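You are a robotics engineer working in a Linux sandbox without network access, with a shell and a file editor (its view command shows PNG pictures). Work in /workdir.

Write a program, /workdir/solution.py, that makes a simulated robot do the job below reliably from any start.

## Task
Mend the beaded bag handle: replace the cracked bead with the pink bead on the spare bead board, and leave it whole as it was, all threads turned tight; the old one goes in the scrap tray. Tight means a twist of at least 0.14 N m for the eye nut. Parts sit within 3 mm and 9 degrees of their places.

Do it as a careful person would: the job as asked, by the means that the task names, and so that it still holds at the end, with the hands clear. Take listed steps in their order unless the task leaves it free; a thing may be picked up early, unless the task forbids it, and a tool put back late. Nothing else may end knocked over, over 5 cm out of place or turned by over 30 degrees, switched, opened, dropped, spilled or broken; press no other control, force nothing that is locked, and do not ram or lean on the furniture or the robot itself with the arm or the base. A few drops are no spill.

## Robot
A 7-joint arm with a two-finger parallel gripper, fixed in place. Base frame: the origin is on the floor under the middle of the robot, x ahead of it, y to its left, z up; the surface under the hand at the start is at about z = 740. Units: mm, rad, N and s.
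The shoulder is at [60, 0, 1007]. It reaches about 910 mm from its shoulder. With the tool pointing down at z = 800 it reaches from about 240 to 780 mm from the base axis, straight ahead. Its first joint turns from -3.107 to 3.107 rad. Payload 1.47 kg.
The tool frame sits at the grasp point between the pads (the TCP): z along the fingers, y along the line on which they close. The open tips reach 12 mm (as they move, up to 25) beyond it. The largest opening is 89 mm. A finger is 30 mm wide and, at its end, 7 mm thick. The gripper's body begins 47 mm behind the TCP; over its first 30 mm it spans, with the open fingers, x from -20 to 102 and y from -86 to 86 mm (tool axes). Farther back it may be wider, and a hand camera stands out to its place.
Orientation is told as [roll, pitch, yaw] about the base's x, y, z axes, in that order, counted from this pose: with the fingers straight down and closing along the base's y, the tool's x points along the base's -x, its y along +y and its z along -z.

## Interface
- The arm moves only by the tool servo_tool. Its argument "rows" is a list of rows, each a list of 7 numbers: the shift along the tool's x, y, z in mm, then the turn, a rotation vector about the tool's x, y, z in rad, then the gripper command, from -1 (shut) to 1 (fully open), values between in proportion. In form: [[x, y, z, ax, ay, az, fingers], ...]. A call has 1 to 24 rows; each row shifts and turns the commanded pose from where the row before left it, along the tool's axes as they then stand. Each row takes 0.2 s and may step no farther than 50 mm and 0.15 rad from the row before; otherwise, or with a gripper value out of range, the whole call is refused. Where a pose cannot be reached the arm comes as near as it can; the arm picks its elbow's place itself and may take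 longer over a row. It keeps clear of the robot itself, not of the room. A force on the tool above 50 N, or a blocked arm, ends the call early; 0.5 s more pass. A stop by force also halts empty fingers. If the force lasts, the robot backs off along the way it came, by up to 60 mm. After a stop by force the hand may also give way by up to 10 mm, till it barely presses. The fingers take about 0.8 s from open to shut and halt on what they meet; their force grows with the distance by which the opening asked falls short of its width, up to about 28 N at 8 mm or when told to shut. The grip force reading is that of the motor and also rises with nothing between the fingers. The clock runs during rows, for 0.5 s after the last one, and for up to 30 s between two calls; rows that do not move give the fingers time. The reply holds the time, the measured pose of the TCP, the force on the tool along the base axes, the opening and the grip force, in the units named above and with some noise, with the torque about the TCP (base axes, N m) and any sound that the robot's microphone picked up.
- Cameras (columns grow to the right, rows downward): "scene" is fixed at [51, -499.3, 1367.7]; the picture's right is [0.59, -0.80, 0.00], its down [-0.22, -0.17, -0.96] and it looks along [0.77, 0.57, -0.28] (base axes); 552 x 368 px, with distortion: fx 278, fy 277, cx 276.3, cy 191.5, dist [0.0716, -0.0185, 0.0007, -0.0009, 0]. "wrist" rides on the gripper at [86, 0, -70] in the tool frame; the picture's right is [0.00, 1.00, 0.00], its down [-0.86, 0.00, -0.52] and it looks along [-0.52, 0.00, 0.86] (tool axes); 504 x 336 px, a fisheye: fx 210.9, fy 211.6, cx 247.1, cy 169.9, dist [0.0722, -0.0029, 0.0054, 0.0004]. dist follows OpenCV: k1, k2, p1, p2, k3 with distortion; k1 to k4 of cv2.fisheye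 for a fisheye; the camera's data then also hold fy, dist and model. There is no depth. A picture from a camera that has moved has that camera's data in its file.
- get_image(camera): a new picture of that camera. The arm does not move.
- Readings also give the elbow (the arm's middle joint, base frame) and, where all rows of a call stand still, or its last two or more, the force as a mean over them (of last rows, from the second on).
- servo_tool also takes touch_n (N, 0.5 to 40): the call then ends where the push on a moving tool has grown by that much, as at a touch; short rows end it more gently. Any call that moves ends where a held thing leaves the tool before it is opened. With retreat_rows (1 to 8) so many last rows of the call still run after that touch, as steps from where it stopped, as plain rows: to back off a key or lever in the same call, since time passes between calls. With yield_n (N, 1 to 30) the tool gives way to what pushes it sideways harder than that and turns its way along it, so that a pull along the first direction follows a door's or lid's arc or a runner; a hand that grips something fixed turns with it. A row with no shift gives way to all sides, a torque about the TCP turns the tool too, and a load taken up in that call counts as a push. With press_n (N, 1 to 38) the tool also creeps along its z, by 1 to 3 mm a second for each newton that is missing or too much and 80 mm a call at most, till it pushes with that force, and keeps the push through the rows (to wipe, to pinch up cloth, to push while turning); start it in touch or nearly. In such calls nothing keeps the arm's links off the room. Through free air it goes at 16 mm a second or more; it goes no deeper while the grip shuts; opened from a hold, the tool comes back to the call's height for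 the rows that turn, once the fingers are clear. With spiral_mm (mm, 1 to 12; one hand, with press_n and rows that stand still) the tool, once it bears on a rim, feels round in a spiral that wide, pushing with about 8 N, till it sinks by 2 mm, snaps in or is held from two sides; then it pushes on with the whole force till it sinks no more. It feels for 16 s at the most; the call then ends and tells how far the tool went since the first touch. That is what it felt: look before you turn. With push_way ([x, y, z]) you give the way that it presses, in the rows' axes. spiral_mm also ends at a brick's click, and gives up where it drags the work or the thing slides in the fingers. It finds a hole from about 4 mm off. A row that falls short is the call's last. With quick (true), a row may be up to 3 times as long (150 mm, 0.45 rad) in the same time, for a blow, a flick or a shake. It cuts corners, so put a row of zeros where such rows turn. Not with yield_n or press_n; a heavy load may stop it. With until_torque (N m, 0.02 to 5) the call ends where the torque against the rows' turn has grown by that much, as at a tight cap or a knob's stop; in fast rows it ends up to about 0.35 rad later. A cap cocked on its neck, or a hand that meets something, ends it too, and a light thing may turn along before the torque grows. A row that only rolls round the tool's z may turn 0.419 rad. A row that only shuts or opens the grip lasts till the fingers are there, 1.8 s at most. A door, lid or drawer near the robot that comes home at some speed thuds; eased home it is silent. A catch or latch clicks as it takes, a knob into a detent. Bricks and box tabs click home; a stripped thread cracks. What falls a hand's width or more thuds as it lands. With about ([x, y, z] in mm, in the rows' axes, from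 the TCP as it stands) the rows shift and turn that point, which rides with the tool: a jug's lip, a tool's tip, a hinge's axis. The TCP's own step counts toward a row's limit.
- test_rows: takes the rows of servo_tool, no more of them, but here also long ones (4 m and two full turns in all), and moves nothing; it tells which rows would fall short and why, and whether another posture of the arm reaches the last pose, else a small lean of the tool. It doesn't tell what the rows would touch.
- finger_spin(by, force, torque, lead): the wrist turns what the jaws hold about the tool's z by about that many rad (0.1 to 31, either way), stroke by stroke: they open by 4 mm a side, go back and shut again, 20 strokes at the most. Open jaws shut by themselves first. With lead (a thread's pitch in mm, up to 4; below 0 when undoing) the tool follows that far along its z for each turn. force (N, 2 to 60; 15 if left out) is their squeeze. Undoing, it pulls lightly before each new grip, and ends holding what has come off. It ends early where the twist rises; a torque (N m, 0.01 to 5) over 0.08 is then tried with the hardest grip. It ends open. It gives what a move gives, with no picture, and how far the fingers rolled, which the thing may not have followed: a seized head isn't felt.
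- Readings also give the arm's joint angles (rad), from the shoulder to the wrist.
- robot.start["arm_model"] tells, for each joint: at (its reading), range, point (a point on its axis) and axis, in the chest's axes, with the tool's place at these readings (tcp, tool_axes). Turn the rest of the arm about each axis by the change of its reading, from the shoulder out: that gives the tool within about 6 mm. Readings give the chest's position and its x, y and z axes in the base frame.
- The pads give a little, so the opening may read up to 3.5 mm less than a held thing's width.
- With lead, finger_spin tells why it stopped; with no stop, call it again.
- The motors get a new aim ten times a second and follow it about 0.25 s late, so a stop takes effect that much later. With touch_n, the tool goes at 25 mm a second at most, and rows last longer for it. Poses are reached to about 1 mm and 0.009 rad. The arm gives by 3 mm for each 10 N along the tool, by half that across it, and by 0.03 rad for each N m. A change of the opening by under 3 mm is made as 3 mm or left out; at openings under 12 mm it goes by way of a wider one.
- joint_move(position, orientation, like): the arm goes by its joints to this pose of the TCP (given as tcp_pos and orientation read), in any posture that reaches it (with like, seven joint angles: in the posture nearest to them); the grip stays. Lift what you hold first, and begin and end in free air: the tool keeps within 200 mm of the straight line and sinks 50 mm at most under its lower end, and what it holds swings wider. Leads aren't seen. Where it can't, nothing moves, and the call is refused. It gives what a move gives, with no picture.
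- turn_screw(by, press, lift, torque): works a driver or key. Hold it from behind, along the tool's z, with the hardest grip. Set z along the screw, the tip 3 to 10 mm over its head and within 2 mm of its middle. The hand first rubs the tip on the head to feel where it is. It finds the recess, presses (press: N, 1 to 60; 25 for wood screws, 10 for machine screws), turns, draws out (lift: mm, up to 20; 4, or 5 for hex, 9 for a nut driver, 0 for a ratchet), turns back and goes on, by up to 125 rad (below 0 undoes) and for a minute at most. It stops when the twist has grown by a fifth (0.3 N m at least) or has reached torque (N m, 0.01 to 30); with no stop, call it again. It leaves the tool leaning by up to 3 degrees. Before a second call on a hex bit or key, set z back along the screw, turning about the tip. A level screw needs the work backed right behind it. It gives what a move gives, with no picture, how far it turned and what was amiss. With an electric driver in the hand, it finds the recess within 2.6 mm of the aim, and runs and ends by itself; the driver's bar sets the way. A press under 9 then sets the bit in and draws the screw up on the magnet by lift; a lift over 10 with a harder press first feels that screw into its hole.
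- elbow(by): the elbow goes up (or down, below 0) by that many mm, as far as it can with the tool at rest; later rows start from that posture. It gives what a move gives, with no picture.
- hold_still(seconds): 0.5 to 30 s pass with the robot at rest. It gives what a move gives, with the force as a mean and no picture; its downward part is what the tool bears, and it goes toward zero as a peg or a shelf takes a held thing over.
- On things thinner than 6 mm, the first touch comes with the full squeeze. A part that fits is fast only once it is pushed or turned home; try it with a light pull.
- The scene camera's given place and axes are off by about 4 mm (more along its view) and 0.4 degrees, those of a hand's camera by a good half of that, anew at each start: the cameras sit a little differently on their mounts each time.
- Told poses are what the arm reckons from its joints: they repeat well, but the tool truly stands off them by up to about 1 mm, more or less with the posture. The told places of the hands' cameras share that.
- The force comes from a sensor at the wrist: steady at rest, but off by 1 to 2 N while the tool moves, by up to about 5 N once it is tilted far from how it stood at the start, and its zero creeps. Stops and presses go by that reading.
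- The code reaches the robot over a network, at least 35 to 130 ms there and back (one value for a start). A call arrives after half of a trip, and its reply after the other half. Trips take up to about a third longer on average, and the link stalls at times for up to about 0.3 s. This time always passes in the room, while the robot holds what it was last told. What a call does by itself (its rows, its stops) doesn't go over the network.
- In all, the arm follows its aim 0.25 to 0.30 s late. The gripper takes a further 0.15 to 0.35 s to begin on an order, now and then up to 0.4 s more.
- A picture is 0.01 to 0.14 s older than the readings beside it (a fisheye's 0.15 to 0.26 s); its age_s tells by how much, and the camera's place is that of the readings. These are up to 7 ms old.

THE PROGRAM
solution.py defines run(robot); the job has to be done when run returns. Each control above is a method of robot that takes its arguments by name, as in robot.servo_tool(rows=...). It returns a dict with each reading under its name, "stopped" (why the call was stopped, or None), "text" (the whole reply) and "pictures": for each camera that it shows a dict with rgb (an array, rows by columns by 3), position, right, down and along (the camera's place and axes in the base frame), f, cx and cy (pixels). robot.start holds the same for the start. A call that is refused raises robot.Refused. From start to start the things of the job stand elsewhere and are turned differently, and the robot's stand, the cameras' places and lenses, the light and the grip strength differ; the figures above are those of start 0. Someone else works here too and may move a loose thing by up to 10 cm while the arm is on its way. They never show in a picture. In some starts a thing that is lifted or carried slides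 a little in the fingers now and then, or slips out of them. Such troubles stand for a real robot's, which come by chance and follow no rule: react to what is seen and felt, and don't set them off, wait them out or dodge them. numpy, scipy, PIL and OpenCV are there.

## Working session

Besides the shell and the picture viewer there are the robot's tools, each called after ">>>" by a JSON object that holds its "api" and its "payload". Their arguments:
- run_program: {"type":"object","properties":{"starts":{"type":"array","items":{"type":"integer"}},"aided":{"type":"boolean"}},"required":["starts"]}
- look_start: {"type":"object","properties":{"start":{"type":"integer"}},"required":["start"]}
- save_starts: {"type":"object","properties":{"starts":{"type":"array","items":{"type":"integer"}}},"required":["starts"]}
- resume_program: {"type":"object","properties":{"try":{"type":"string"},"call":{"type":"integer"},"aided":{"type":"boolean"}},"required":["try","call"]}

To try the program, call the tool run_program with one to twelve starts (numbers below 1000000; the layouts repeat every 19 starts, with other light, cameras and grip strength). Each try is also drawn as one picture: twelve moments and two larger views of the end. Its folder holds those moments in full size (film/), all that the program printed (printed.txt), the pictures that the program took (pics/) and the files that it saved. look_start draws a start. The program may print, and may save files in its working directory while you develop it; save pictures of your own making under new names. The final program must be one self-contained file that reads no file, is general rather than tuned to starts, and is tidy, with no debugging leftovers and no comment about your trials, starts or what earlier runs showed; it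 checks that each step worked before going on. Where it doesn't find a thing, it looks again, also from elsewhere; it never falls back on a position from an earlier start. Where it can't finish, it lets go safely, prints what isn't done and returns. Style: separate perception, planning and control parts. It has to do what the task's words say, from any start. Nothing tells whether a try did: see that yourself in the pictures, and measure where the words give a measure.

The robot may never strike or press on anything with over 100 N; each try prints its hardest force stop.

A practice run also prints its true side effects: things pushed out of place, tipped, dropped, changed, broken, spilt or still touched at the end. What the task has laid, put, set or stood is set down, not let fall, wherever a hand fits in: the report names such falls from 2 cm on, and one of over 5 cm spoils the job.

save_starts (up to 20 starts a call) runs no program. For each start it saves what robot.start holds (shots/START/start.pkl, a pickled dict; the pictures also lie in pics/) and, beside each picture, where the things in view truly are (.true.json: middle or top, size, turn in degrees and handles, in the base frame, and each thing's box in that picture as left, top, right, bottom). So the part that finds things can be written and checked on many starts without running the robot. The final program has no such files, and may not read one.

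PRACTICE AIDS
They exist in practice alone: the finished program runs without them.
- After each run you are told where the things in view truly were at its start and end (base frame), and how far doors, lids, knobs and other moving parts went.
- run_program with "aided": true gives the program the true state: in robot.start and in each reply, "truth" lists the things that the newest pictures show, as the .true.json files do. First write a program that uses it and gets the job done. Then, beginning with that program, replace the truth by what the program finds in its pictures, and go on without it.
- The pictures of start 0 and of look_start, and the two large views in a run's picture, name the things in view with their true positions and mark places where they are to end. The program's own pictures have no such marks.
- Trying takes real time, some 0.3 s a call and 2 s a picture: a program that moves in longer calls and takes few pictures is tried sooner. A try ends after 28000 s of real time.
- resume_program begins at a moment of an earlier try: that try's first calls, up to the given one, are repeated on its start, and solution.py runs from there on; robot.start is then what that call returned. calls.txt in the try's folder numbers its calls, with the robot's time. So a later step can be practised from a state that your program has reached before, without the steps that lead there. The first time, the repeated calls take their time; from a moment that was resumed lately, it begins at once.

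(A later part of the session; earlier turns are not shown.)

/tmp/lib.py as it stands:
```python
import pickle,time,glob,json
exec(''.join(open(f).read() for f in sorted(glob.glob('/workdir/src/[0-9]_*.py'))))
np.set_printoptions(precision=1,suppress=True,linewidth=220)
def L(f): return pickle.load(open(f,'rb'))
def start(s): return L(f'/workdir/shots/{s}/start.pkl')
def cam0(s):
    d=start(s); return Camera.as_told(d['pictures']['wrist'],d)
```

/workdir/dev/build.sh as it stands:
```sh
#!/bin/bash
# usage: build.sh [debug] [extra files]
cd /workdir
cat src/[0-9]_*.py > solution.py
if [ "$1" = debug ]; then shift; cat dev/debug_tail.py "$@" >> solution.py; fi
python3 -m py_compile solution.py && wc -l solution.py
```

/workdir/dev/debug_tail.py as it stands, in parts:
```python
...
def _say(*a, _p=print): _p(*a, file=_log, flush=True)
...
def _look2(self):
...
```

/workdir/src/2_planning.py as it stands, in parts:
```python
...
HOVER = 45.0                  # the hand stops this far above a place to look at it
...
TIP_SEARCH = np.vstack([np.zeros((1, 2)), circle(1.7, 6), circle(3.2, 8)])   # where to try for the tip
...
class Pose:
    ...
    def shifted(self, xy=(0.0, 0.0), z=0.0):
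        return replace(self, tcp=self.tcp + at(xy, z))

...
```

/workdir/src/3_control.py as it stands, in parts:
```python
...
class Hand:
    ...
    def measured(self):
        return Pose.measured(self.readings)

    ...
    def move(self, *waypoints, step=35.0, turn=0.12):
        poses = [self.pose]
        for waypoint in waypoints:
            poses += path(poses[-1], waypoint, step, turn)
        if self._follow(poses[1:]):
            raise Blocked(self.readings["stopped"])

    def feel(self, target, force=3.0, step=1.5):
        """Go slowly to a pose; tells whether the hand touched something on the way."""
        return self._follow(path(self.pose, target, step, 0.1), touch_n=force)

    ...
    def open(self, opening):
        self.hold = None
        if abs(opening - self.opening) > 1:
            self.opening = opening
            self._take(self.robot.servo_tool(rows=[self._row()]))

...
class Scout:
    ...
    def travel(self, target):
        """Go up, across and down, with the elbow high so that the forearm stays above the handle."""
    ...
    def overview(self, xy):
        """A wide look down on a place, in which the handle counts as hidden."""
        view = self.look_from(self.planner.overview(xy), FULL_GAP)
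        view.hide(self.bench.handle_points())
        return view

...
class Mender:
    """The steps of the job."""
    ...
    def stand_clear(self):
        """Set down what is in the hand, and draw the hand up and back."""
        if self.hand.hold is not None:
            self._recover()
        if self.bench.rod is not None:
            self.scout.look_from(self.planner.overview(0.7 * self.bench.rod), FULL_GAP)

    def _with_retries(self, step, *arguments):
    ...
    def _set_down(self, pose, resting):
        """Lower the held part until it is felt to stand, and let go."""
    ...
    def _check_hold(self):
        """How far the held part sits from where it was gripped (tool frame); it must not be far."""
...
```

View /workdir/start0/pics/000_wrist.png

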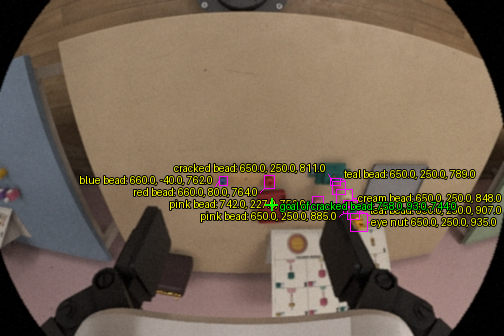

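```bash
cd /workdir && ls shots | head -50 && ls shots/0 shots/0/pics 2>/dev/null; python3 - <<'E'
import json,glob
for f in sorted(glob.glob('/workdir/shots/0/**/*.true.json',recursive=True)):
    print(f)
    d=json.load(open(f))
    print(json.dumps(d)[:3500])
E
```

```text
0
1
10
11
12
13
14
15
16
17
18
2
3
4
5
6
7
8
9
shots/0:
pics
start.pkl

shots/0/pics:
000_scene.json
000_scene.png
000_scene.true.json
000_wrist.json
000_wrist.png
000_wrist.true.json
/workdir/shots/0/pics/000_scene.true.json
{"time_s": 0.0, "things": [{"name": "teal bead", "centre": [650.0, 250.0, 789.0], "size": [22.0, 21.0, 20.0], "yaw": -90.0, "tilt": 0, "foot_top_z": [779.0, 799.0], "box": [207, 269, 214, 275]}, {"name": "pink bead", "centre": [742.0, 227.0, 752.0], "size": [27.0, 26.0, 24.0], "yaw": 34.0, "tilt": 0, "foot_top_z": [740.0, 764.0], "box": [230, 266, 237, 275]}, {"name": "cream bead", "centre": [650.0, 250.0, 848.0], "size": [32.0, 30.0, 32.0], "yaw": -90.0, "tilt": 0, "foot_top_z": [832.0, 864.0], "box": [205, 252, 214, 263]}, {"name": "pink bead", "centre": [650.0, 250.0, 885.0], "size": [27.0, 26.0, 24.0], "yaw": -90.0, "tilt": 0, "foot_top_z": [873.0, 897.0], "box": [205, 244, 213, 252]}, {"name": "teal bead", "centre": [650.0, 250.0, 907.0], "size": [22.0, 21.0, 20.0], "yaw": -90.0, "tilt": 0, "foot_top_z": [897.0, 917.0], "box": [206, 240, 212, 246]}, {"name": "eye nut", "centre": [650.0, 250.0, 935.0], "size": [22.0, 22.0, 36.0], "yaw": -90.0, "tilt": 0, "foot_top_z": [917.0, 953.0], "box": [205, 230, 212, 241]}, {"name": "cracked bead", "centre": [650.0, 250.0, 811.0], "size": [27.0, 26.0, 24.0], "yaw": -90.0, "tilt": 0, "foot_top_z": [799.0, 823.0], "box": [207, 262, 214, 270]}, {"name": "scrap tray", "top": [758.0, 93.0, 744.0], "size": [98.0, 68.0], "yaw": -176.0}, {"name":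 "red bead", "centre": [660.0, 80.0, 764.0], "size": [27.0, 26.0, 24.0], "yaw": -90.0, "tilt": 0, "foot_top_z": [752.0, 776.0], "box": [243, 288, 250, 297]}, {"name": "blue bead", "centre": [660.0, -40.0, 762.0], "size": [22.0, 21.0, 20.0], "yaw": -90.0, "tilt": 0, "foot_top_z": [752.0, 772.0], "box": [270, 303, 278, 311]}]}
/workdir/shots/0/pics/000_wrist.true.json
{"time_s": 0.0, "things": [{"name": "teal bead", "centre": [650.0, 250.0, 789.0], "size": [22.0, 21.0, 20.0], "yaw": -90.0, "tilt": 0, "foot_top_z": [779.0, 799.0], "box": [330, 178, 340, 185]}, {"name": "pink bead", "centre": [742.0, 227.0, 752.0], "size": [27.0, 26.0, 24.0], "yaw": 34.0, "tilt": 0, "foot_top_z": [740.0, 764.0], "box": [312, 196, 323, 208]}, {"name": "cream bead", "centre": [650.0, 250.0, 848.0], "size": [32.0, 30.0, 32.0], "yaw": -90.0, "tilt": 0, "foot_top_z": [832.0, 864.0], "box": [336, 189, 352, 206]}, {"name": "pink bead", "centre": [650.0, 250.0, 885.0], "size": [27.0, 26.0, 24.0], "yaw": -90.0, "tilt": 0, "foot_top_z": [873.0, 897.0], "box": [343, 200, 357, 213]}, {"name": "teal bead", "centre": [650.0, 250.0, 907.0], "size": [22.0, 21.0, 20.0], "yaw": -90.0, "tilt": 0, "foot_top_z": [897.0, 917.0], "box": [347, 207, 359, 219]}, {"name": "eye nut", "centre": [650.0, 250.0, 935.0], "size": [22.0, 22.0, 36.0], "yaw": -90.0, "tilt": 0, "foot_top_z": [917.0, 953.0], "box": [350, 213, 367, 231]}, {"name": "cracked bead", "centre": [650.0, 250.0, 811.0], "size": [27.0, 26.0, 24.0], "yaw": -90.0, "tilt": 0, "foot_top_z": [799.0, 823.0], "box": [332, 181, 345, 194]}, {"name": "scrap tray", "top": [758.0, 93.0, 744.0], "size": [98.0, 68.0], "yaw": -176.0}, {"name": "red bead", "centre": [660.0, 80.0, 764.0], "size": [27.0, 26.0, 24.0], "yaw": -90.0, "tilt": 0, "foot_top_z": [752.0, 776.0], "box":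 [264, 175, 274, 188]}, {"name": "blue bead", "centre": [660.0, -40.0, 762.0], "size": [22.0, 21.0, 20.0], "yaw": -90.0, "tilt": 0, "foot_top_z": [752.0, 772.0], "box": [219, 176, 227, 185]}]}
```

```bash
cd /workdir && cat dev/debug_tail.py && cat dev/exp_drops.py && ls dev && cat dev/show.py && ls runs/028_start323 | head && ls runs/028_start323/pics | head -20
```

```text
# ---- development only ----
import pickle as _pickle, sys as _sys
np.set_printoptions(precision=1, suppress=True, linewidth=200)
_log = open("log.txt", "w")
def _say(*a, _p=print): _p(*a, file=_log, flush=True)
_n = [0]; _calls = [0]
_look = Hand.look
def _look2(self):
    self.rest()
    r = self.robot.get_image(camera="wrist"); pic = r["pictures"]["wrist"]
    who = "/".join(_sys._getframe(i).f_code.co_name for i in (3, 2, 1))
    d = {k: v for k, v in self.readings.items() if k not in ("pictures", "truth", "text")}
    d.update(pic=pic, truth=r.get("truth", []), tag=who, camera=(self.camera.place, self.camera.axes, self.camera.tint),
             hold=None if self.hold is None else (self.hold.part.name, self.hold.foot.copy(), self.hold.axis.copy()))
    _pickle.dump(d, open(f"snap_{_n[0]:03d}.pkl", "wb"))
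    _say(f"LOOK {_n[0]} {who} t={d['time']} tcp={d['tcp_pos']} q={np.array(d['joint angles'])}")
    if self.hold is not None:
        foot = self.measured.point(self.hold.foot); mid = foot + self.measured.axes @ self.hold.axis * (NUT_HEIGHT if self.hold.part.kind is NUT else self.hold.part.kind.height) / 2
        for t in d["truth"]:
            if "centre" in t and "rod" not in t["name"] and np.linalg.norm(np.array(t["centre"]) - mid) < 15:
                _say("   held truth", t["name"], np.array(t["centre"]) - mid, {k: t[k] for k in ("tilt", "yaw") if k in t})
    _n[0] += 1; _look2.truth = d["truth"]
    return View(self.camera, pic, self.readings)
Hand.look = _look2
def _trace(owner, name, show=lambda a, r: r):
    f = globals()[name] if owner is None else getattr(owner, name)
    def g(*a, **k):
        try: r = f(*a, **k)
        except Exception as e:
            _say(" ", name, "raised", repr(e)); raise
        s = show(a, r)
        if s is not None: _say(" ", name, s)
        return r
    if owner is None: globals()[name] = g
    else: setattr(owner, name, g)
def _near(xy):
    T = [t for t in getattr(_look2, "truth", []) if "centre" in t]
    if not T: return ""
    t = min(T, key=lambda t: np.linalg.norm(np.array(t["centre"][:2]) - xy))
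    return f"| truth {t['name']} err {xy - np.array(t['centre'][:2])} z {t['centre'][2]} yaw {t.get('yaw')} tilt {t.get('tilt')}"
def _part(p): return "None" if p is None else f"{p.name} {p.xy} floor {p.floor:.0f} {p.stance} {math.degrees(p.angle):.0f} {_near(p.xy)}"
_trace(None, "recognise", lambda a, r: _part(r))
_trace(None, "fit_rod_tip", lambda a, r: f"{r[0]} {r[1]:.2f} {_near(r[0])}")
_trace(None, "crack_strength", lambda a, r: f"{r:.3f}")
_trace(None, "find_mount_error")
_trace(None, "find_eye_angle", lambda a, r: f"{math.degrees(r):.0f}")
_trace(None, "fit_body", lambda a, r: f"{a[2].name} {r[0]} {r[1]:.2f}" if _sys._getframe(2).f_code.co_name == "_check_hold" or _sys._getframe(3).f_code.co_name in ("_centre_on", "measure_handle") else None)
_trace(Hand, "feel", lambda a, r: f"{r} off {a[0].measured.tcp - a[1].tcp} F {a[0].readings['contact_force']}" if r else None)
_trace(Hand, "shut_on", lambda a, r: None if r and a[1].width == 6 else f"{r} {a[0].gap} of {a[1].width}")
_trace(Hand, "torque", lambda a, r: f"{r} heading {math.degrees(a[0].pose.heading):.0f}")
_trace(Hand, "_take", lambda a, r: f"STOP {a[1]['stopped']} {a[1].get('heard', '')}" if (a[1]["stopped"] and "as much as was asked" not in a[1]["stopped"]) or a[1].get("heard") else None)
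_trace(Hand, "move", lambda a, r: None)
_trace(Hand, "rest", lambda a, r: f"{r}" if _sys._getframe(2).f_code.co_name in ("_comes_free", "_start_thread") else None)
_trace(Mender, "_comes_free", lambda a, r: f"{r} empty {a[1]} turns {a[0].nut_turns:.2f}")
_trace(Mender, "_feel_handle_top", lambda a, r: f"{r:.2f}")
_trace(Mender, "_slip_over_tip", lambda a, r: f"in at {a[0]._foot_z():.1f}")
_trace(Mender, "_carry", lambda a, r: f"=== {a[1].name} {a[2].__name__} t={a[0].hand.readings['time']}")
_trace(Planner, "pick", lambda a, r: "None" if r is None else f"swing {r.pose.swing:.2f} tilt {r.pose.tilt:.2f} ready {r.ready} width {r.width} open {r.opening:.0f} z {r.pose.tcp[2]:.0f} {r.release.stance}")
_trace(Planner, "drag", lambda a, r: f"{a[1].name} " + ("None" if r is None else f"swing {r[0].swing:.2f} tilt {r[0].tilt:.2f} from {a[1].xy} to {a[1].xy + r[1]}"))
_trace(Scout, "untwist_arm", lambda a, r: f"{a[0].hand.angles}")
_trace(None, "fit_any_stance", lambda a, r: f"{r[0].kind.name} {r[0].stance} {r[0].xy} {r[1]:.2f}")
_trace(Planner, "_set_down", lambda a, r: "None" if r is None else f"{r[1].xy} floor {r[1].floor:.0f} swing {r[0].swing:.2f} tilt {r[0].tilt:.2f} {r[1].stance}")
_trace(Hand, "raise_elbow", lambda a, r: f"{np.array(a[0].readings['joint angles'])} off {a[0].measured.tcp - a[0].pose.tcp}")
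_f0 = Hand._follow
def _f1(self, poses, **k):
    try: return _f0(self, poses, **k)
    except Blocked:
        m, t = self.measured, self.trail[-1]
        _say(f"  SHORT from {self.trail[0].tcp} sw {self.trail[0].swing:.2f} ti {self.trail[0].tilt:.2f} to {t.tcp} sw {t.swing:.2f} ti {t.tilt:.2f} at {m.tcp} sw {m.swing:.2f} ti {m.tilt:.2f} q {self.angles} :: {self.readings['text'][:300]!r}")
        raise
Hand._follow = _f1

# ---- development only: take the handle apart, then let parts fall on purpose to practise finding them again ----
CYCLES = 9
def run(robot):
    import builtins, traceback
    rng = np.random.default_rng(int(robot.start["pictures"]["wrist"]["rgb"].sum()))
    globals()["print"] = lambda *a: _say("  PRINT", *a)
    m = Mender(robot); b, h = m.bench, m.hand
    m._with_retries(m._size_up)
    parts = list(reversed(b.on_rod[2:]))
    for part in parts: m._with_retries(m._carry, part, m._park)
    everything = list(parts)
    parts = [parts[0]] * 2 + [parts[1], parts[2], parts[3], parts[4], parts[4], parts[4], parts[4], parts[5]]
    good = bad = 0
    for cycle in range(CYCLES):
        part = parts[rng.integers(len(parts))]; state = [0]
        def deliver():
            if state[0]: return m._park()
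            m.misses = 2 * (cycle % 3 == 0); state[0] = 1; m.nut_turns = m._threaded_turns()
            target = m._over_rod(b.rod_tip_z + TIP_CLEARANCE, m.heading, h.pose.tilt)
            poses = [h.pose]
            for w in route(h.pose, target, b.cruise_z) + [target]: poses += path(poses[-1], w, 35.0, 0.12)
            poses = poses[1:]; k = int(rng.integers(0, max(1, len(poses) - 3))); row0 = h._row; n = [0]; wide = h.hold.gap + 8
            def row(*a):
                r = row0(*a)
                if n[0] >= k: r[6] = 2 * wide / FULL_GAP - 1
                n[0] += 1
                return r
            h._row = row
            _say(f"DROP {cycle} {part.name} near {poses[min(k + 2, len(poses) - 1)].tcp} t={h.readings['time']}")
            try: h._follow(poses)
            finally: del h._row
            h._take(robot.servo_tool(rows=[h._row()] * 5))
        t0 = h.readings["time"]
        try:
            m._with_retries(m._carry, part, deliver); good += 1
            _say(f"CYCLE {cycle} {part.name} ok {h.readings['time'] - t0:.0f} s")
        except Exception as e:
            bad += 1
            _say(f"CYCLE {cycle} {part.name} FAILED {e!r}", "" if isinstance(e, GiveUp) else traceback.format_exc())
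            parts = [p for p in parts if p is not part]
            if part in b.on_rod: b.on_rod.remove(part)
            try: m._recover()
            except GiveUp: break
            m.scout.overview(0.5 * (b.rod + b.bead_tray.xy))
            T = [t for t in _look2.truth if "centre" in t and t["centre"][2] < 770 and t["name"] == part.name]
            T = [t for t in T if all(np.linalg.norm(o.xy - t["centre"][:2]) > 12 for o in b.loose_parts(without=part))]
            part.xy = np.array(T[0]["centre"][:2]) if T else None
            _say("   true place", T[:1]); m.misses = 0
            if not parts: break
    builtins.print("good", good, "bad", bad)
base.py
build.sh
cam.py
cover.py
cover2.py
cyc.py
debug_tail.py
e1.py
e2.py
e3.py
e4.py
e5.py
e6.py
e7.py
e8.py
e9.py
e_head.py
exp_drops.py
exp_push.py
kin.py
kin_.py
mont.py
show.py
solution_028.py
stats.py
sub.py
v1
v2
v3
import sys
exec(open('/tmp/lib.py').read())
# usage: show.py out cols scale crop run:idx,idx ...   (draws the held part's model)
out,cols,S,crop=sys.argv[1],int(sys.argv[2]),float(sys.argv[3]),sys.argv[4]
KINDS={'teal bead':TEAL,'pink bead':PINK,'spare bead':PINK,'cracked bead':PINK,'cream bead':CREAM,'spacer bead':SPACER,'eye nut':NUT}
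ims=[]
for a in sys.argv[5:]:
    run,idx=a.split(':')
    for i in idx.split(','):
        d=L(f'/workdir/runs/{run}/snap_{int(i):03d}.pkl'); v=View(Camera(*d['camera']),d['pic'],d)
        rgb=d['pic']['rgb'].astype(float); rgb=np.clip(255*(rgb/np.percentile(rgb,99.5))**0.75,0,255).astype(np.uint8)
        im=cv2.resize(rgb,None,fx=S,fy=S,interpolation=cv2.INTER_CUBIC)
        if d['hold']:
            n,f,ax=d['hold']; o=Outline(v,body_points(KINDS[n],v.tcp+v.tool@f,v.tool@ax))
            for p in o.pixels: cv2.circle(im,tuple(int(x) for x in (p+0.5)*S),1,(0,255,0),-1)
        if crop!='-':
            l,t,r,b=[int(int(x)*S) for x in crop.split(',')]; im=im[t:b,l:r].copy()
        cv2.putText(im,f'{run[4:]}:{i}',(3,14),0,0.5,(255,255,0),1); ims.append(im)
while len(ims)%cols: ims.append(ims[0]*0)
cv2.imwrite(out,np.vstack([np.hstack(ims[i:i+cols]) for i in range(0,len(ims),cols)])[...,::-1])
calls.txt
film
film.png
pics
printed.txt
solution.py
000_scene.json
000_scene.png
000_wrist.json
000_wrist.png
004_wrist.json
004_wrist.png
008_wrist.json
008_wrist.png
013_wrist.json
013_wrist.png
017_wrist.json
017_wrist.png
033_wrist.json
033_wrist.png
037_wrist.json
037_wrist.png
134_wrist.json
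134_wrist.png
151_wrist.json
151_wrist.png
```

```bash
cd /workdir && python3 - <<'E'
import cv2, numpy as np
ims=[]
for r,i in (('028_start323','004'),('028_start323','008'),('028_start318','004'),('028_start327','004')):
    import glob
    f=glob.glob(f'runs/{r}/pics/{i}_wrist.png')
    if not f: 
        f=sorted(glob.glob(f'runs/{r}/pics/*_wrist.png'))[2:3]
    im=cv2.imread(f[0]); ims.append(cv2.resize(im,None,fx=1.8,fy=1.8,interpolation=cv2.INTER_CUBIC))
cv2.imwrite('/tmp/b.png',np.vstack([np.hstack(ims[:2]),np.hstack(ims[2:])]))
E
```

```text
(no output)
```

View /tmp/b.png

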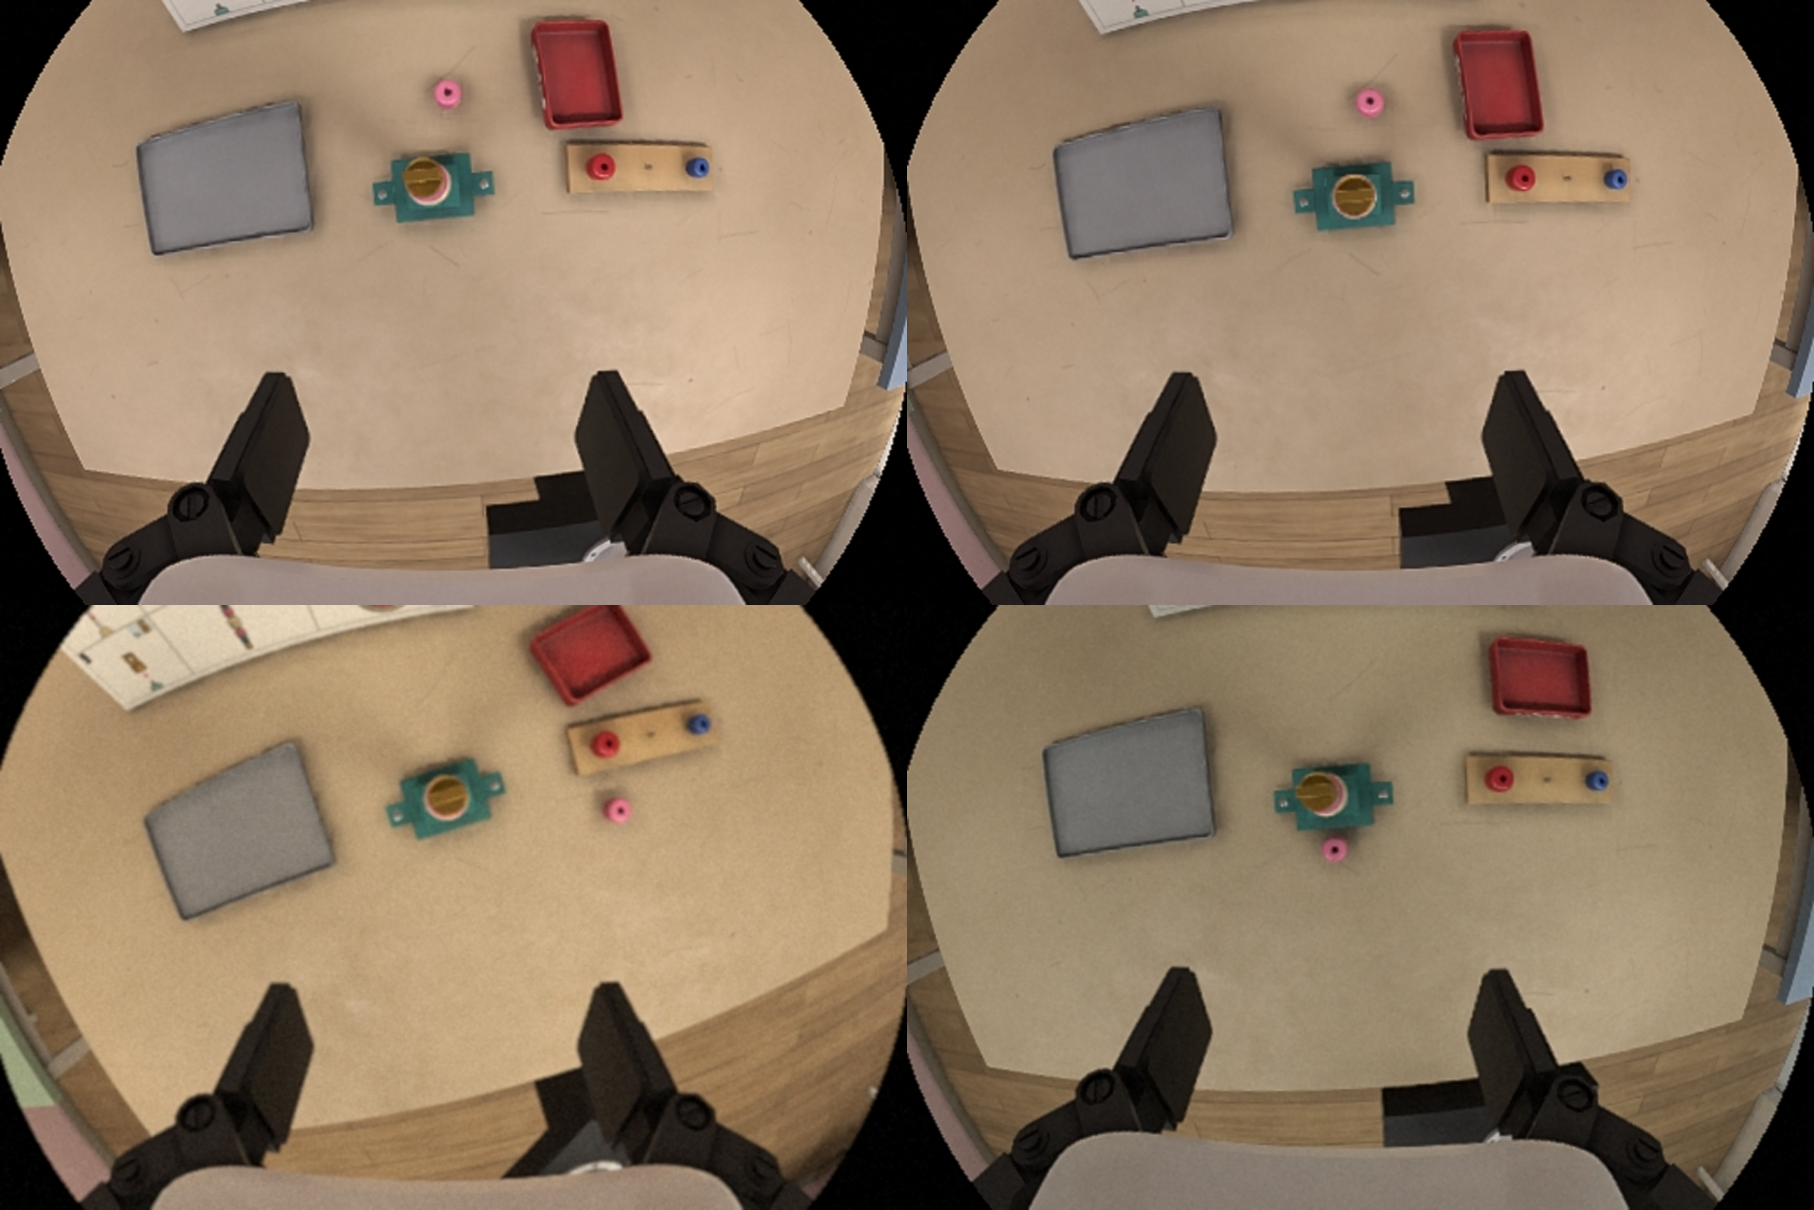

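```bash
cd /workdir && cat > dev/exp_board.py <<'E'

# ---- development only: first put the spare bead on the board's middle peg, then do the job afresh ----
_job = run
def run(robot):
    import builtins
    m = Mender(robot); b, h = m.bench, m.hand
    m._with_retries(m._size_up)
    m.scout.overview(b.board.xy)
    T = {t["name"]: np.array(t["centre"][:2]) for t in _look2.truth if "centre" in t}
    peg = (T["red bead"] + T["blue bead"]) / 2
    _say("PEG", peg, "board", b.board.xy)
    def deliver():
        pose, resting = m.planner._set_down(h.hold, [peg], 3.0, False)
        m.scout.travel(pose.shifted(z=HOVER))
        h.hold.foot += m._check_hold()
        pose, resting = m.planner._set_down(h.hold, [peg], 3.0, False)
        for aside in TIP_SEARCH:
            h.move(pose.shifted(aside, z=30.0))
            h.feel(pose.shifted(aside, z=-4.0), 2.5)
            _say("  peg try", aside, h.measured.tcp[2] - pose.tcp[2])
            if h.measured.tcp[2] - pose.tcp[2] < 2: break
            h.move(h.pose.shifted(z=8.0))
        h.open(h.hold.grip.opening)
        h.move(h.pose.shifted(z=HOVER), step=12.0)
    m._with_retries(m._carry, b.spare, deliver)
    m.stand_clear()
    _say("TRUTH", [t for t in _look2.truth if t["name"] == "pink bead"])
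    s = robot.start
    r = robot.joint_move(position=s["tcp_pos"], orientation=s["orientation"], like=s["joint angles"])
    r = robot.hold_still(seconds=1.0)
    class Again:
        start = {**s, **{k: v for k, v in r.items() if k != "pictures"}, "pictures": robot.get_image(camera="wrist")["pictures"]}
        def __getattr__(self, name): return getattr(robot, name)
    _say("===== JOB")
    _job(Again())
E
dev/build.sh debug dev/exp_board.py
```

```text
1981 solution.py
```

>>> {"api": "run_program", "payload": {"starts": [342,346,350,354,357,360], "aided": true}}

```text
start 342: the program ran to its end; ended at 995 s after 582 calls; force stops 0; side effects: none; picture: runs/030_start342/film.png
truly, at the start (base frame, mm): teal bead middle [650.0, 250.0, 789.0], turned -90.0 degrees; pink bead middle [742.0, 227.0, 752.0], turned 34.0 degrees; cream bead middle [650.0, 250.0, 848.0], turned -90.0 degrees; pink bead middle [650.0, 250.0, 885.0], turned -90.0 degrees; teal bead middle [650.0, 250.0, 907.0], turned -90.0 degrees; eye nut middle [650.0, 250.0, 935.0], turned -90.0 degrees; cracked bead middle [650.0, 250.0, 811.0], turned -90.0 degrees; scrap tray top [758.0, 93.0, 744.0], turned -176.0 degrees
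truly, at the end (base frame, mm): teal bead middle [650.0, 251.0, 789.0], turned -91.0 degrees; pink bead middle [650.0, 251.0, 811.0], turned -64.0 degrees; cream bead middle [650.0, 251.0, 848.0], turned -91.0 degrees; spacer bead middle [650.0, 251.0, 868.0], turned -102.0 degrees; pink bead middle [650.0, 251.0, 885.0], turned -94.0 degrees; teal bead middle [650.0, 251.0, 907.0], turned -93.0 degrees; eye nut middle [650.0, 250.0, 935.0], turned -91.0 degrees; cracked bead middle [759.0, 95.0, 756.0], turned -96.0 degrees; scrap tray top [758.0, 93.0, 744.0], turned -176.0 degrees; red bead middle [660.0, 80.0, 764.0], turned -90.0 degrees; spare bead board middle [660.0, 20.0, 751.0], turned -90.0 degrees
setback: the spacer bead slipped out of the fingers
the eye nut is tight at 0.23 N m
the handle is mended

start 346: the program ran to its end; ended at 903 s after 538 calls; force stops 0; side effects: none; picture: runs/030_start346/film.png
truly, at the start (base frame, mm): teal bead middle [600.0, 250.0, 789.0], turned -90.0 degrees; pink bead middle [547.0, 252.0, 752.0], turned -139.0 degrees; cream bead middle [600.0, 250.0, 848.0], turned -90.0 degrees; pink bead middle [600.0, 250.0, 885.0], turned -90.0 degrees; teal bead middle [600.0, 250.0, 907.0], turned -90.0 degrees; eye nut middle [600.0, 250.0, 935.0], turned -90.0 degrees; cracked bead middle [600.0, 250.0, 811.0], turned -90.0 degrees; scrap tray top [720.0, 20.0, 744.0], turned -90.0 degrees; red bead middle [610.0, 80.0, 764.0], turned -90.0 degrees; spare bead board middle [610.0, 20.0, 751.0], turned -90.0 degrees; blue bead middle [610.0, -40.0, 762.0], turned -90.0 degrees
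truly, at the end (base frame, mm): teal bead middle [600.0, 250.0, 789.0], turned -91.0 degrees; pink bead middle [600.0, 250.0, 811.0], turned -142.0 degrees; cream bead middle [600.0, 250.0, 848.0], turned -92.0 degrees; pink bead middle [600.0, 250.0, 885.0], turned -91.0 degrees; teal bead middle [600.0, 250.0, 907.0], turned -91.0 degrees; eye nut middle [600.0, 250.0, 935.0], turned -93.0 degrees; cracked bead middle [723.0, 19.0, 756.0], turned -111.0 degrees; scrap tray top [720.0, 20.0, 744.0], turned -90.0 degrees; red bead middle [610.0, 80.0, 764.0], turned -90.0 degrees; spare bead board middle [610.0, 20.0, 751.0], turned -90.0 degrees; blue bead middle [610.0, -40.0, 762.0], turned -90.0 degrees
the eye nut is tight at 0.22 N m
the handle is mended

start 350: the program ran to its end; ended at 903 s after 529 calls; force stops 0; side effects: none; picture: runs/030_start350/film.png
truly, at the start (base frame, mm): teal bead middle [550.0, 250.0, 789.0], turned -90.0 degrees; pink bead middle [651.0, 184.0, 752.0], turned -153.0 degrees; cream bead middle [550.0, 250.0, 848.0], turned -90.0 degrees; pink bead middle [550.0, 250.0, 885.0], turned -90.0 degrees; teal bead middle [550.0, 250.0, 907.0], turned -90.0 degrees; eye nut middle [550.0, 250.0, 935.0], turned -90.0 degrees; cracked bead middle [550.0, 250.0, 811.0], turned -90.0 degrees; scrap tray top [670.0, 20.0, 744.0], turned -90.0 degrees; blue bead middle [560.0, -40.0, 762.0], turned -90.0 degrees; red bead middle [560.0, 80.0, 764.0], turned -90.0 degrees; spare bead board middle [560.0, 20.0, 751.0], turned -90.0 degrees; scrap tray middle [670.0, 20.0, 752.0], turned -90.0 degrees
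truly, at the end (base frame, mm): teal bead middle [550.0, 250.0, 789.0], turned -90.0 degrees; pink bead middle [550.0, 251.0, 811.0], turned 123.0 degrees; cream bead middle [550.0, 250.0, 848.0], turned -92.0 degrees; pink bead middle [550.0, 250.0, 885.0], turned -80.0 degrees; teal bead middle [550.0, 251.0, 907.0], turned -92.0 degrees; eye nut middle [550.0, 250.0, 935.0], turned -90.0 degrees; cracked bead middle [673.0, 20.0, 756.0], turned -112.0 degrees; scrap tray top [670.0, 20.0, 744.0], turned -90.0 degrees; red bead middle [560.0, 80.0, 764.0], turned -90.0 degrees; spare bead board middle [560.0, 20.0, 751.0], turned -90.0 degrees; blue bead middle [560.0, -40.0, 762.0], turned -90.0 degrees
the eye nut is tight at 0.22 N m
the handle is mended

start 354: the program ran to its end; ended at 935 s after 545 calls; force stops 0; side effects: none; picture: runs/030_start354/film.png
truly, at the start (base frame, mm): teal bead middle [550.0, 100.0, 789.0], turned -90.0 degrees; pink bead middle [491.0, -10.0, 752.0], turned -42.0 degrees; cream bead middle [550.0, 100.0, 848.0], turned -90.0 degrees; pink bead middle [550.0, 100.0, 885.0], turned -90.0 degrees; teal bead middle [550.0, 100.0, 907.0], turned -90.0 degrees; eye nut middle [550.0, 100.0, 935.0], turned -90.0 degrees; cracked bead middle [550.0, 100.0, 811.0], turned -90.0 degrees; scrap tray top [670.0, -130.0, 744.0], turned -90.0 degrees
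truly, at the end (base frame, mm): teal bead middle [550.0, 100.0, 789.0], turned -91.0 degrees; pink bead middle [550.0, 100.0, 811.0], turned -33.0 degrees; cream bead middle [550.0, 100.0, 848.0], turned -102.0 degrees; pink bead middle [550.0, 100.0, 885.0], turned -22.0 degrees; teal bead middle [550.0, 100.0, 907.0], turned -103.0 degrees; eye nut middle [550.0, 100.0, 935.0], turned -90.0 degrees; cracked bead middle [672.0, -130.0, 756.0], turned -110.0 degrees; scrap tray top [670.0, -130.0, 744.0], turned -90.0 degrees; red bead middle [560.0, -69.0, 764.0], turned -90.0 degrees; spare bead board middle [560.0, -129.0, 751.0], turned -90.0 degrees; bead tray middle [590.0, 340.0, 746.0], turned -90.0 degrees; blue bead middle [560.0, -189.0, 762.0], turned -90.0 degrees
the eye nut is tight at 0.22 N m
the handle is mended

start 357: the program ran to its end; ended at 867 s after 523 calls; force stops 0; side effects: none; picture: runs/030_start357/film.png
truly, at the start (base frame, mm): teal bead middle [600.0, 150.0, 789.0], turned -90.0 degrees; pink bead middle [518.0, 31.0, 752.0], turned -11.0 degrees; cream bead middle [600.0, 150.0, 848.0], turned -90.0 degrees; pink bead middle [600.0, 150.0, 885.0], turned -90.0 degrees; teal bead middle [600.0, 150.0, 907.0], turned -90.0 degrees; eye nut middle [600.0, 150.0, 935.0], turned -90.0 degrees; cracked bead middle [600.0, 150.0, 811.0], turned -90.0 degrees; scrap tray top [704.0, -81.0, 744.0], turned -71.0 degrees
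truly, at the end (base frame, mm): teal bead middle [600.0, 150.0, 789.0], turned -91.0 degrees; pink bead middle [600.0, 151.0, 811.0], turned 0.0 degrees; cream bead middle [600.0, 150.0, 848.0], turned -91.0 degrees; pink bead middle [600.0, 150.0, 885.0], turned -102.0 degrees; teal bead middle [600.0, 150.0, 907.0], turned -102.0 degrees; eye nut middle [600.0, 150.0, 935.0], turned -93.0 degrees; cracked bead middle [706.0, -81.0, 756.0], turned -18.0 degrees; scrap tray top [704.0, -81.0, 744.0], turned -71.0 degrees; red bead middle [610.0, -20.0, 764.0], turned -90.0 degrees; spare bead board middle [610.0, -80.0, 751.0], turned -90.0 degrees; blue bead middle [610.0, -140.0, 762.0], turned -90.0 degrees
the eye nut is tight at 0.23 N m
the handle is mended

start 360: the program ran to its end; ended at 977 s after 564 calls; force stops 0; side effects: none; picture: runs/030_start360/film.png
truly, at the start (base frame, mm): teal bead middle [550.0, 250.0, 789.0], turned -90.0 degrees; pink bead middle [651.0, 183.0, 752.0], turned -77.0 degrees; cream bead middle [550.0, 250.0, 848.0], turned -90.0 degrees; pink bead middle [550.0, 250.0, 885.0], turned -90.0 degrees; teal bead middle [550.0, 250.0, 907.0], turned -90.0 degrees; eye nut middle [550.0, 250.0, 935.0], turned -90.0 degrees; cracked bead middle [550.0, 250.0, 811.0], turned -90.0 degrees; scrap tray top [455.0, 95.0, 744.0], turned 86.0 degrees; blue bead middle [560.0, -40.0, 762.0], turned -90.0 degrees
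truly, at the end (base frame, mm): teal bead middle [550.0, 250.0, 789.0], turned -90.0 degrees; pink bead middle [550.0, 250.0, 811.0], turned -162.0 degrees; cream bead middle [550.0, 250.0, 848.0], turned -92.0 degrees; pink bead middle [550.0, 250.0, 885.0], turned -91.0 degrees; teal bead middle [550.0, 250.0, 907.0], turned -91.0 degrees; eye nut middle [550.0, 250.0, 935.0], turned 90.0 degrees; cracked bead middle [456.0, 96.0, 756.0], turned -102.0 degrees; scrap tray top [455.0, 95.0, 744.0], turned 86.0 degrees; scrap tray middle [455.0, 95.0, 752.0], turned 86.0 degrees; red bead middle [560.0, 80.0, 764.0], turned -90.0 degrees; spare bead board middle [560.0, 20.0, 751.0], turned -90.0 degrees; blue bead middle [560.0, -40.0, 762.0], turned -90.0 degrees
setback: the eye nut slipped out of the fingers
the eye nut is tight at 0.22 N m
the handle is mended
```

```bash
cd /workdir; for r in runs/030_*; do echo == $r; grep -E "PEG|peg try|TRUTH|SHORT" $r/log.txt | cut -c1-260; awk '/===== JOB/{f=1} f' $r/log.txt | grep -B12 "=== spare bead" | grep -E "recognise|pick|fit_body|shut_on|=== spare" | cut -c1-200; done
```

```text
== runs/030_start342
PEG [660.  20.] board [659.7  24.3]
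  peg try [0. 0.] -0.23207024310966062
TRUTH [{'name': 'pink bead', 'centre': [660.0, 20.0, 764.0], 'size': [27.0, 26.0, 24.0], 'yaw': -84.0, 'tilt': 0, 'foot_top_z': [752.0, 776.0]}, {'name': 'pink bead', 'centre': [650.0, 250.0, 885.0], 'size': [27.0, 26.0, 24.0], 'yaw': -90.0, 'tilt': 0, 'foot_t
  recognise spare bead [660.7  20.4] floor 752 upright 0 | truth pink bead err [0.7 0.4] z 764.0 yaw -84.0 tilt 0
  pick swing -0.81 tilt 0.82 ready True width 27.0 open 39 z 786 upright
LOOK 29 _pick/_centre_on/_look2 t=505.1 tcp=[655.5, 25.5, 786.1] q=[ 0.3  0.6 -0.1  2.  -1.5  0.6  2.2]
  fit_body pink bead [-0.3 -0.2] 2.40
  shut_on True 25.8 of 27.0
  fit_body pink bead [ 0.3 -0.2] 2.65
  _carry === spare bead _thread t=529.1
== runs/030_start346
PEG [610.  20.] board [611.8  23.9]
  peg try [0. 0.] 0.10022900594481143
TRUTH [{'name': 'pink bead', 'centre': [609.0, 21.0, 764.0], 'size': [27.0, 26.0, 24.0], 'yaw': -162.0, 'tilt': 0, 'foot_top_z': [752.0, 776.0]}, {'name': 'pink bead', 'centre': [600.0, 250.0, 885.0], 'size': [27.0, 26.0, 24.0], 'yaw': -90.0, 'tilt': 0, 'foot_
  recognise spare bead [610.6  20.4] floor 752 upright 0 | truth spare bead board err [0.6 0.4] z 751.0 yaw -90.0 tilt 0
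  pick swing -0.81 tilt 0.82 ready True width 27.0 open 39 z 786 upright
LOOK 29 _pick/_centre_on/_look2 t=494.6 tcp=[604.9, 25.9, 786.4] q=[ 0.3  0.4 -0.1  2.2 -1.6  0.6  2.4]
  fit_body pink bead [-0.7 -0.2] 2.43
  shut_on True 26.9 of 27.0
  fit_body pink bead [0.2 0. ] 2.90
  _carry === spare bead _thread t=518.4
== runs/030_start350
PEG [560.  20.] board [564.8  26.4]
  peg try [0. 0.] -0.10235143128932123
TRUTH [{'name': 'pink bead', 'centre': [559.0, 20.0, 764.0], 'size': [27.0, 26.0, 24.0], 'yaw': 102.0, 'tilt': 0, 'foot_top_z': [752.0, 776.0]}, {'name': 'pink bead', 'centre': [550.0, 250.0, 885.0], 'size': [27.0, 26.0, 24.0], 'yaw': -90.0, 'tilt': 0, 'foot_t
  recognise spare bead [560.6  20.5] floor 752 upright 0 | truth spare bead board err [0.6 0.5] z 751.0 yaw -90.0 tilt 0
  pick swing -0.81 tilt 0.82 ready True width 27.0 open 39 z 786 upright
LOOK 29 _pick/_centre_on/_look2 t=508.1 tcp=[555.3, 25.8, 786.8] q=[ 0.1  0.3  0.2  2.3 -1.6  0.7  2.5]
  fit_body pink bead [-0.   0.2] 2.43
  shut_on True 25.5 of 27.0
  fit_body pink bead [-0.2  0.2] 2.77
  _carry === spare bead _thread t=531.8
== runs/030_start354
PEG [ 560. -130.] board [ 560.1 -128.5]
  peg try [0. 0.] 5.167673337807059
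  peg try [1.7 0. ] 8.967673337807014
  peg try [0.9 1.5] 8.867673337806991
  peg try [-0.8  1.5] 8.66767333780706
  peg try [-1.7  0. ] 7.667673337807059
  peg try [-0.9 -1.5] -0.3323266621929406
TRUTH [{'name': 'pink bead', 'centre': [559.0, -129.0, 764.0], 'size': [27.0, 26.0, 24.0], 'yaw': -55.0, 'tilt': 0, 'foot_top_z': [752.0, 776.0]}, {'name': 'pink bead', 'centre': [550.0, 100.0, 885.0], 'size': [27.0, 26.0, 24.0], 'yaw': -90.0, 'tilt': 0, 'foot
  recognise spare bead [ 559.2 -131. ] floor 751 upright 0 | truth pink bead err [ 0.2 -2. ] z 764.0 yaw -55.0 tilt 0
  pick swing -0.81 tilt 0.82 ready True width 27.0 open 39 z 784 upright
LOOK 28 _pick/_centre_on/_look2 t=513.8 tcp=[555.5, -124.5, 784.6] q=[-0.4  0.4  0.3  2.3 -1.7  0.8  2.4]
  fit_body pink bead [-0.2  0.5] 2.52
  shut_on True 26.1 of 27.0
  fit_body pink bead [ 0.2 -0.2] 2.95
  _carry === spare bead _thread t=537.7
== runs/030_start357
PEG [610. -80.] board [611.9 -73.3]
  peg try [0. 0.] -0.034330726426446745
TRUTH [{'name': 'pink bead', 'centre': [610.0, -80.0, 764.0], 'size': [27.0, 26.0, 24.0], 'yaw': -22.0, 'tilt': 0, 'foot_top_z': [752.0, 776.0]}, {'name': 'pink bead', 'centre': [600.0, 150.0, 885.0], 'size': [27.0, 26.0, 24.0], 'yaw': -90.0, 'tilt': 0, 'foot_
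  recognise spare bead [610.6 -79.9] floor 752 upright 0 | truth pink bead err [0.6 0.1] z 764.0 yaw -22.0 tilt 0
  pick swing -0.81 tilt 0.82 ready True width 27.0 open 39 z 785 upright
LOOK 29 _pick/_centre_on/_look2 t=481.8 tcp=[605.7, -73.8, 785.9] q=[-0.1  0.5  0.2  2.1 -1.6  0.7  2.4]
  fit_body pink bead [-0.3 -0. ] 2.27
  shut_on True 25.9 of 27.0
  fit_body pink bead [ 0.3 -0.2] 2.53
  _carry === spare bead _thread t=505.2
== runs/030_start360
PEG [560.  20.] board [561.1  25.8]
  peg try [0. 0.] -0.1001827527804835
TRUTH [{'name': 'pink bead', 'centre': [560.0, 21.0, 764.0], 'size': [27.0, 26.0, 24.0], 'yaw': 177.0, 'tilt': 0, 'foot_top_z': [752.0, 776.0]}, {'name': 'pink bead', 'centre': [550.0, 250.0, 885.0], 'size': [27.0, 26.0, 24.0], 'yaw': -90.0, 'tilt': 0, 'foot_t
  recognise spare bead [560.1  20.8] floor 752 upright 0 | truth pink bead err [ 0.1 -0.2] z 764.0 yaw 177.0 tilt 0
  pick swing -0.81 tilt 0.82 ready True width 27.0 open 39 z 785 upright
LOOK 29 _pick/_centre_on/_look2 t=527.7 tcp=[554.6, 26.0, 785.5] q=[ 0.2  0.3  0.   2.3 -1.6  0.7  2.5]
  fit_body pink bead [ 0.5 -0.2] 2.33
  shut_on True 25.8 of 27.0
  fit_body pink bead [0. 0.] 2.80
  _carry === spare bead _thread t=552.4
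```

```bash
cd /workdir && cat runs/028_start323/printed.txt; sed -n 215,300p runs/028_start323/calls.txt | cut -c1-260
```

```text
setback: the spare bead slipped out of the fingers
setback: the arm fell short of a pose
setback: the arm fell short of a pose
setback: the spare bead slipped out of the fingers
the eye nut is tight at 0.21 N m
the handle is mended
215 411.9 s hold_still
216 412.0 s get_image
217 413.3 s servo_tool
218 414.4 s hold_still
219 414.5 s get_image
220 415.8 s servo_tool
221 417.0 s servo_tool
222 419.5 s servo_tool
223 420.6 s hold_still
224 420.7 s get_image
225 422.2 s servo_tool
226 423.9 s servo_tool
227 426.1 s servo_tool
228 427.6 s servo_tool
229 428.5 s servo_tool
230 429.3 s servo_tool
231 430.8 s servo_tool
232 435.3 s servo_tool
233 436.4 s hold_still
234 436.5 s get_image
235 437.5 s servo_tool
236 438.9 s servo_tool
237 443.4 s servo_tool
238 445.2 s servo_tool
239 446.4 s hold_still
240 446.5 s get_image
241 452.1 s servo_tool
242 456.8 s servo_tool
243 458.6 s servo_tool
244 460.6 s servo_tool
245 463.1 s servo_tool
246 464.4 s servo_tool
247 466.0 s servo_tool
248 468.4 s servo_tool
249 469.6 s servo_tool
250 473.7 s servo_tool
251 475.5 s servo_tool
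252 477.8 s servo_tool
253 480.0 s servo_tool
254 481.4 s servo_tool
255 482.9 s servo_tool
256 484.8 s servo_tool
257 486.1 s servo_tool
258 487.3 s servo_tool
259 489.1 s servo_tool
260 490.2 s hold_still
261 490.3 s get_image
262 492.6 s servo_tool
263 494.2 s servo_tool
264 495.5 s servo_tool
265 498.0 s servo_tool
266 499.1 s hold_still
267 499.2 s get_image
268 500.7 s servo_tool
269 502.5 s servo_tool
270 503.9 s servo_tool
271 505.6 s servo_tool
272 506.5 s servo_tool
273 508.1 s servo_tool
274 510.0 s servo_tool
275 511.1 s hold_still
276 511.3 s get_image
277 512.2 s servo_tool
278 513.7 s servo_tool
279 515.8 s servo_tool
280 517.4 s servo_tool
281 518.5 s hold_still
282 518.6 s get_image
283 524.3 s servo_tool
284 525.4 s servo_tool
285 527.1 s servo_tool
286 528.3 s servo_tool
287 530.8 s servo_tool
288 532.0 s servo_tool
289 533.7 s servo_tool
290 539.4 s servo_tool
291 540.4 s servo_tool
292 542.5 s servo_tool
293 544.7 s servo_tool
294 546.8 s servo_tool
295 548.0 s servo_tool
296 549.5 s servo_tool
297 550.8 s servo_tool
298 553.0 s servo_tool
299 554.9 s servo_tool
300 556.0 s hold_still
```

```bash
cd /workdir && grep -h "SHORT" runs/0*/log.txt | cut -c1-420 | head -30; ls runs | cut -c1-3 | uniq -c
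```

```text
      1 002
      1 003
      1 004
      1 005
      1 006
      1 007
      1 008
      1 009
      1 010
      1 011
      7 012
      1 013
      1 014
      8 015
     12 016
      1 017
      1 018
      4 019
      8 020
      1 021
      1 022
      4 023
      4 024
      4 025
      4 026
     12 027
     12 028
      4 029
      6 030
```

```bash
cd /workdir && cat > solution.py <<'E'
def run(robot):
    s = robot.start
    print({k: s[k] for k in s if k not in ("pictures", "arm_model", "truth", "text")})
    print(s["text"][:900])
E
python3 - <<'E'
import json,glob
for i in (234,240,261,267,276,282):
    d=json.load(open(f'/workdir/runs/028_start323/pics/{i}_wrist.json'))
    print(i,{k:d[k] for k in ('position','along','right')})
E
```

```text
Traceback (most recent call last):
  File "<stdin>", line 3, in <module>
FileNotFoundError: [Errno 2] No such file or directory: '/workdir/runs/028_start323/pics/234_wrist.json'
```

>>> {"api": "resume_program", "payload": {"try": "028_start323", "call": 250}}

```text
start 323: the program ran to its end; ended at 474 s after 0 calls; force stops 0; side effects: handle bead1 is still touched; picture: runs/031_start323/film.png
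truly, at the start (base frame, mm): teal bead middle [650.0, 250.0, 789.0], turned -90.0 degrees; pink bead middle [742.0, 227.0, 752.0], turned 34.0 degrees; cream bead middle [650.0, 250.0, 848.0], turned -90.0 degrees; pink bead middle [650.0, 250.0, 885.0], turned -90.0 degrees; teal bead middle [650.0, 250.0, 907.0], turned -90.0 degrees; eye nut middle [650.0, 250.0, 935.0], turned -90.0 degrees; cracked bead middle [650.0, 250.0, 811.0], turned -90.0 degrees; scrap tray top [758.0, 93.0, 744.0], turned -176.0 degrees; blue bead middle [660.0, -40.0, 762.0], turned -90.0 degrees
truly, at the end (base frame, mm): teal bead middle [650.0, 250.0, 789.0], turned -89.0 degrees; pink bead middle [549.0, 114.0, 976.0], turned 151.0 degrees; spacer bead middle [647.0, 531.0, 748.0], turned -71.0 degrees; cream bead middle [703.0, 476.0, 760.0], turned -77.0 degrees; spacer bead middle [646.0, 476.0, 748.0], turned -74.0 degrees; pink bead middle [702.0, 422.0, 756.0], turned -79.0 degrees; teal bead middle [647.0, 423.0, 754.0], turned -76.0 degrees; eye nut middle [550.0, 214.0, 758.0], turned 155.0 degrees; cracked bead middle [760.0, 93.0, 756.0], turned 10.0 degrees; scrap tray top [758.0, 93.0, 744.0], turned -176.0 degrees; handle rod middle [650.0, 250.0, 839.0], turned -90.0 degrees; red bead middle [660.0, 80.0, 764.0], turned -90.0 degrees; spare bead board middle [660.0, 20.0, 751.0], turned -90.0 degrees; blue bead middle [660.0, -40.0, 762.0], turned -90.0 degrees; scrap tray middle [758.0, 93.0, 752.0], turned -176.0 degrees
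{'stopped': None, 'time': 473.7, 'tcp_pos': [535.2, 119.3, 987.7], 'orientation': [0.002, 0.92, 2.744], 'contact_force': [1.0, -0.4, -0.6], 'wrist_torque': [0.01, 0.05, 0.0], 'finger_gap': 26.5, 'finger_force': 27.6, 'joint angles': [0.503, -0.223, -0.079, 2.457, -1.344, 0.658, 1.854], 'elbow': [49.9, -10.0, 1304.1], "joints allow a turn about the tool's z of": [1.222, -4.887], 'chest position': [0.0, 0.1, 1006.9], 'chest axes': [[1.0, 0.0, 0.0], [0.0, 1.0, 0.0], [0.0, 0.0, 1.0]]}
time: 473.7
tcp_pos: [535.2, 119.3, 987.7]
orientation: [0.002, 0.92, 2.744]
contact_force: [1.0, -0.4, -0.6]
wrist_torque: [0.01, 0.05, 0.0]
finger_gap: 26.5
finger_force: 27.6
joint angles: [0.503, -0.223, -0.079, 2.457, -1.344, 0.658, 1.854]
elbow: [49.9, -10.0, 1304.1]
joints allow a turn about the tool's z of: [1.222, -4.887]
chest position: [0.0, 0.1, 1006.9]
chest axes: [[1.0, 0.0, 0.0], [0.0, 1.0, 0.0], [0.0, 0.0, 1.0]]
```

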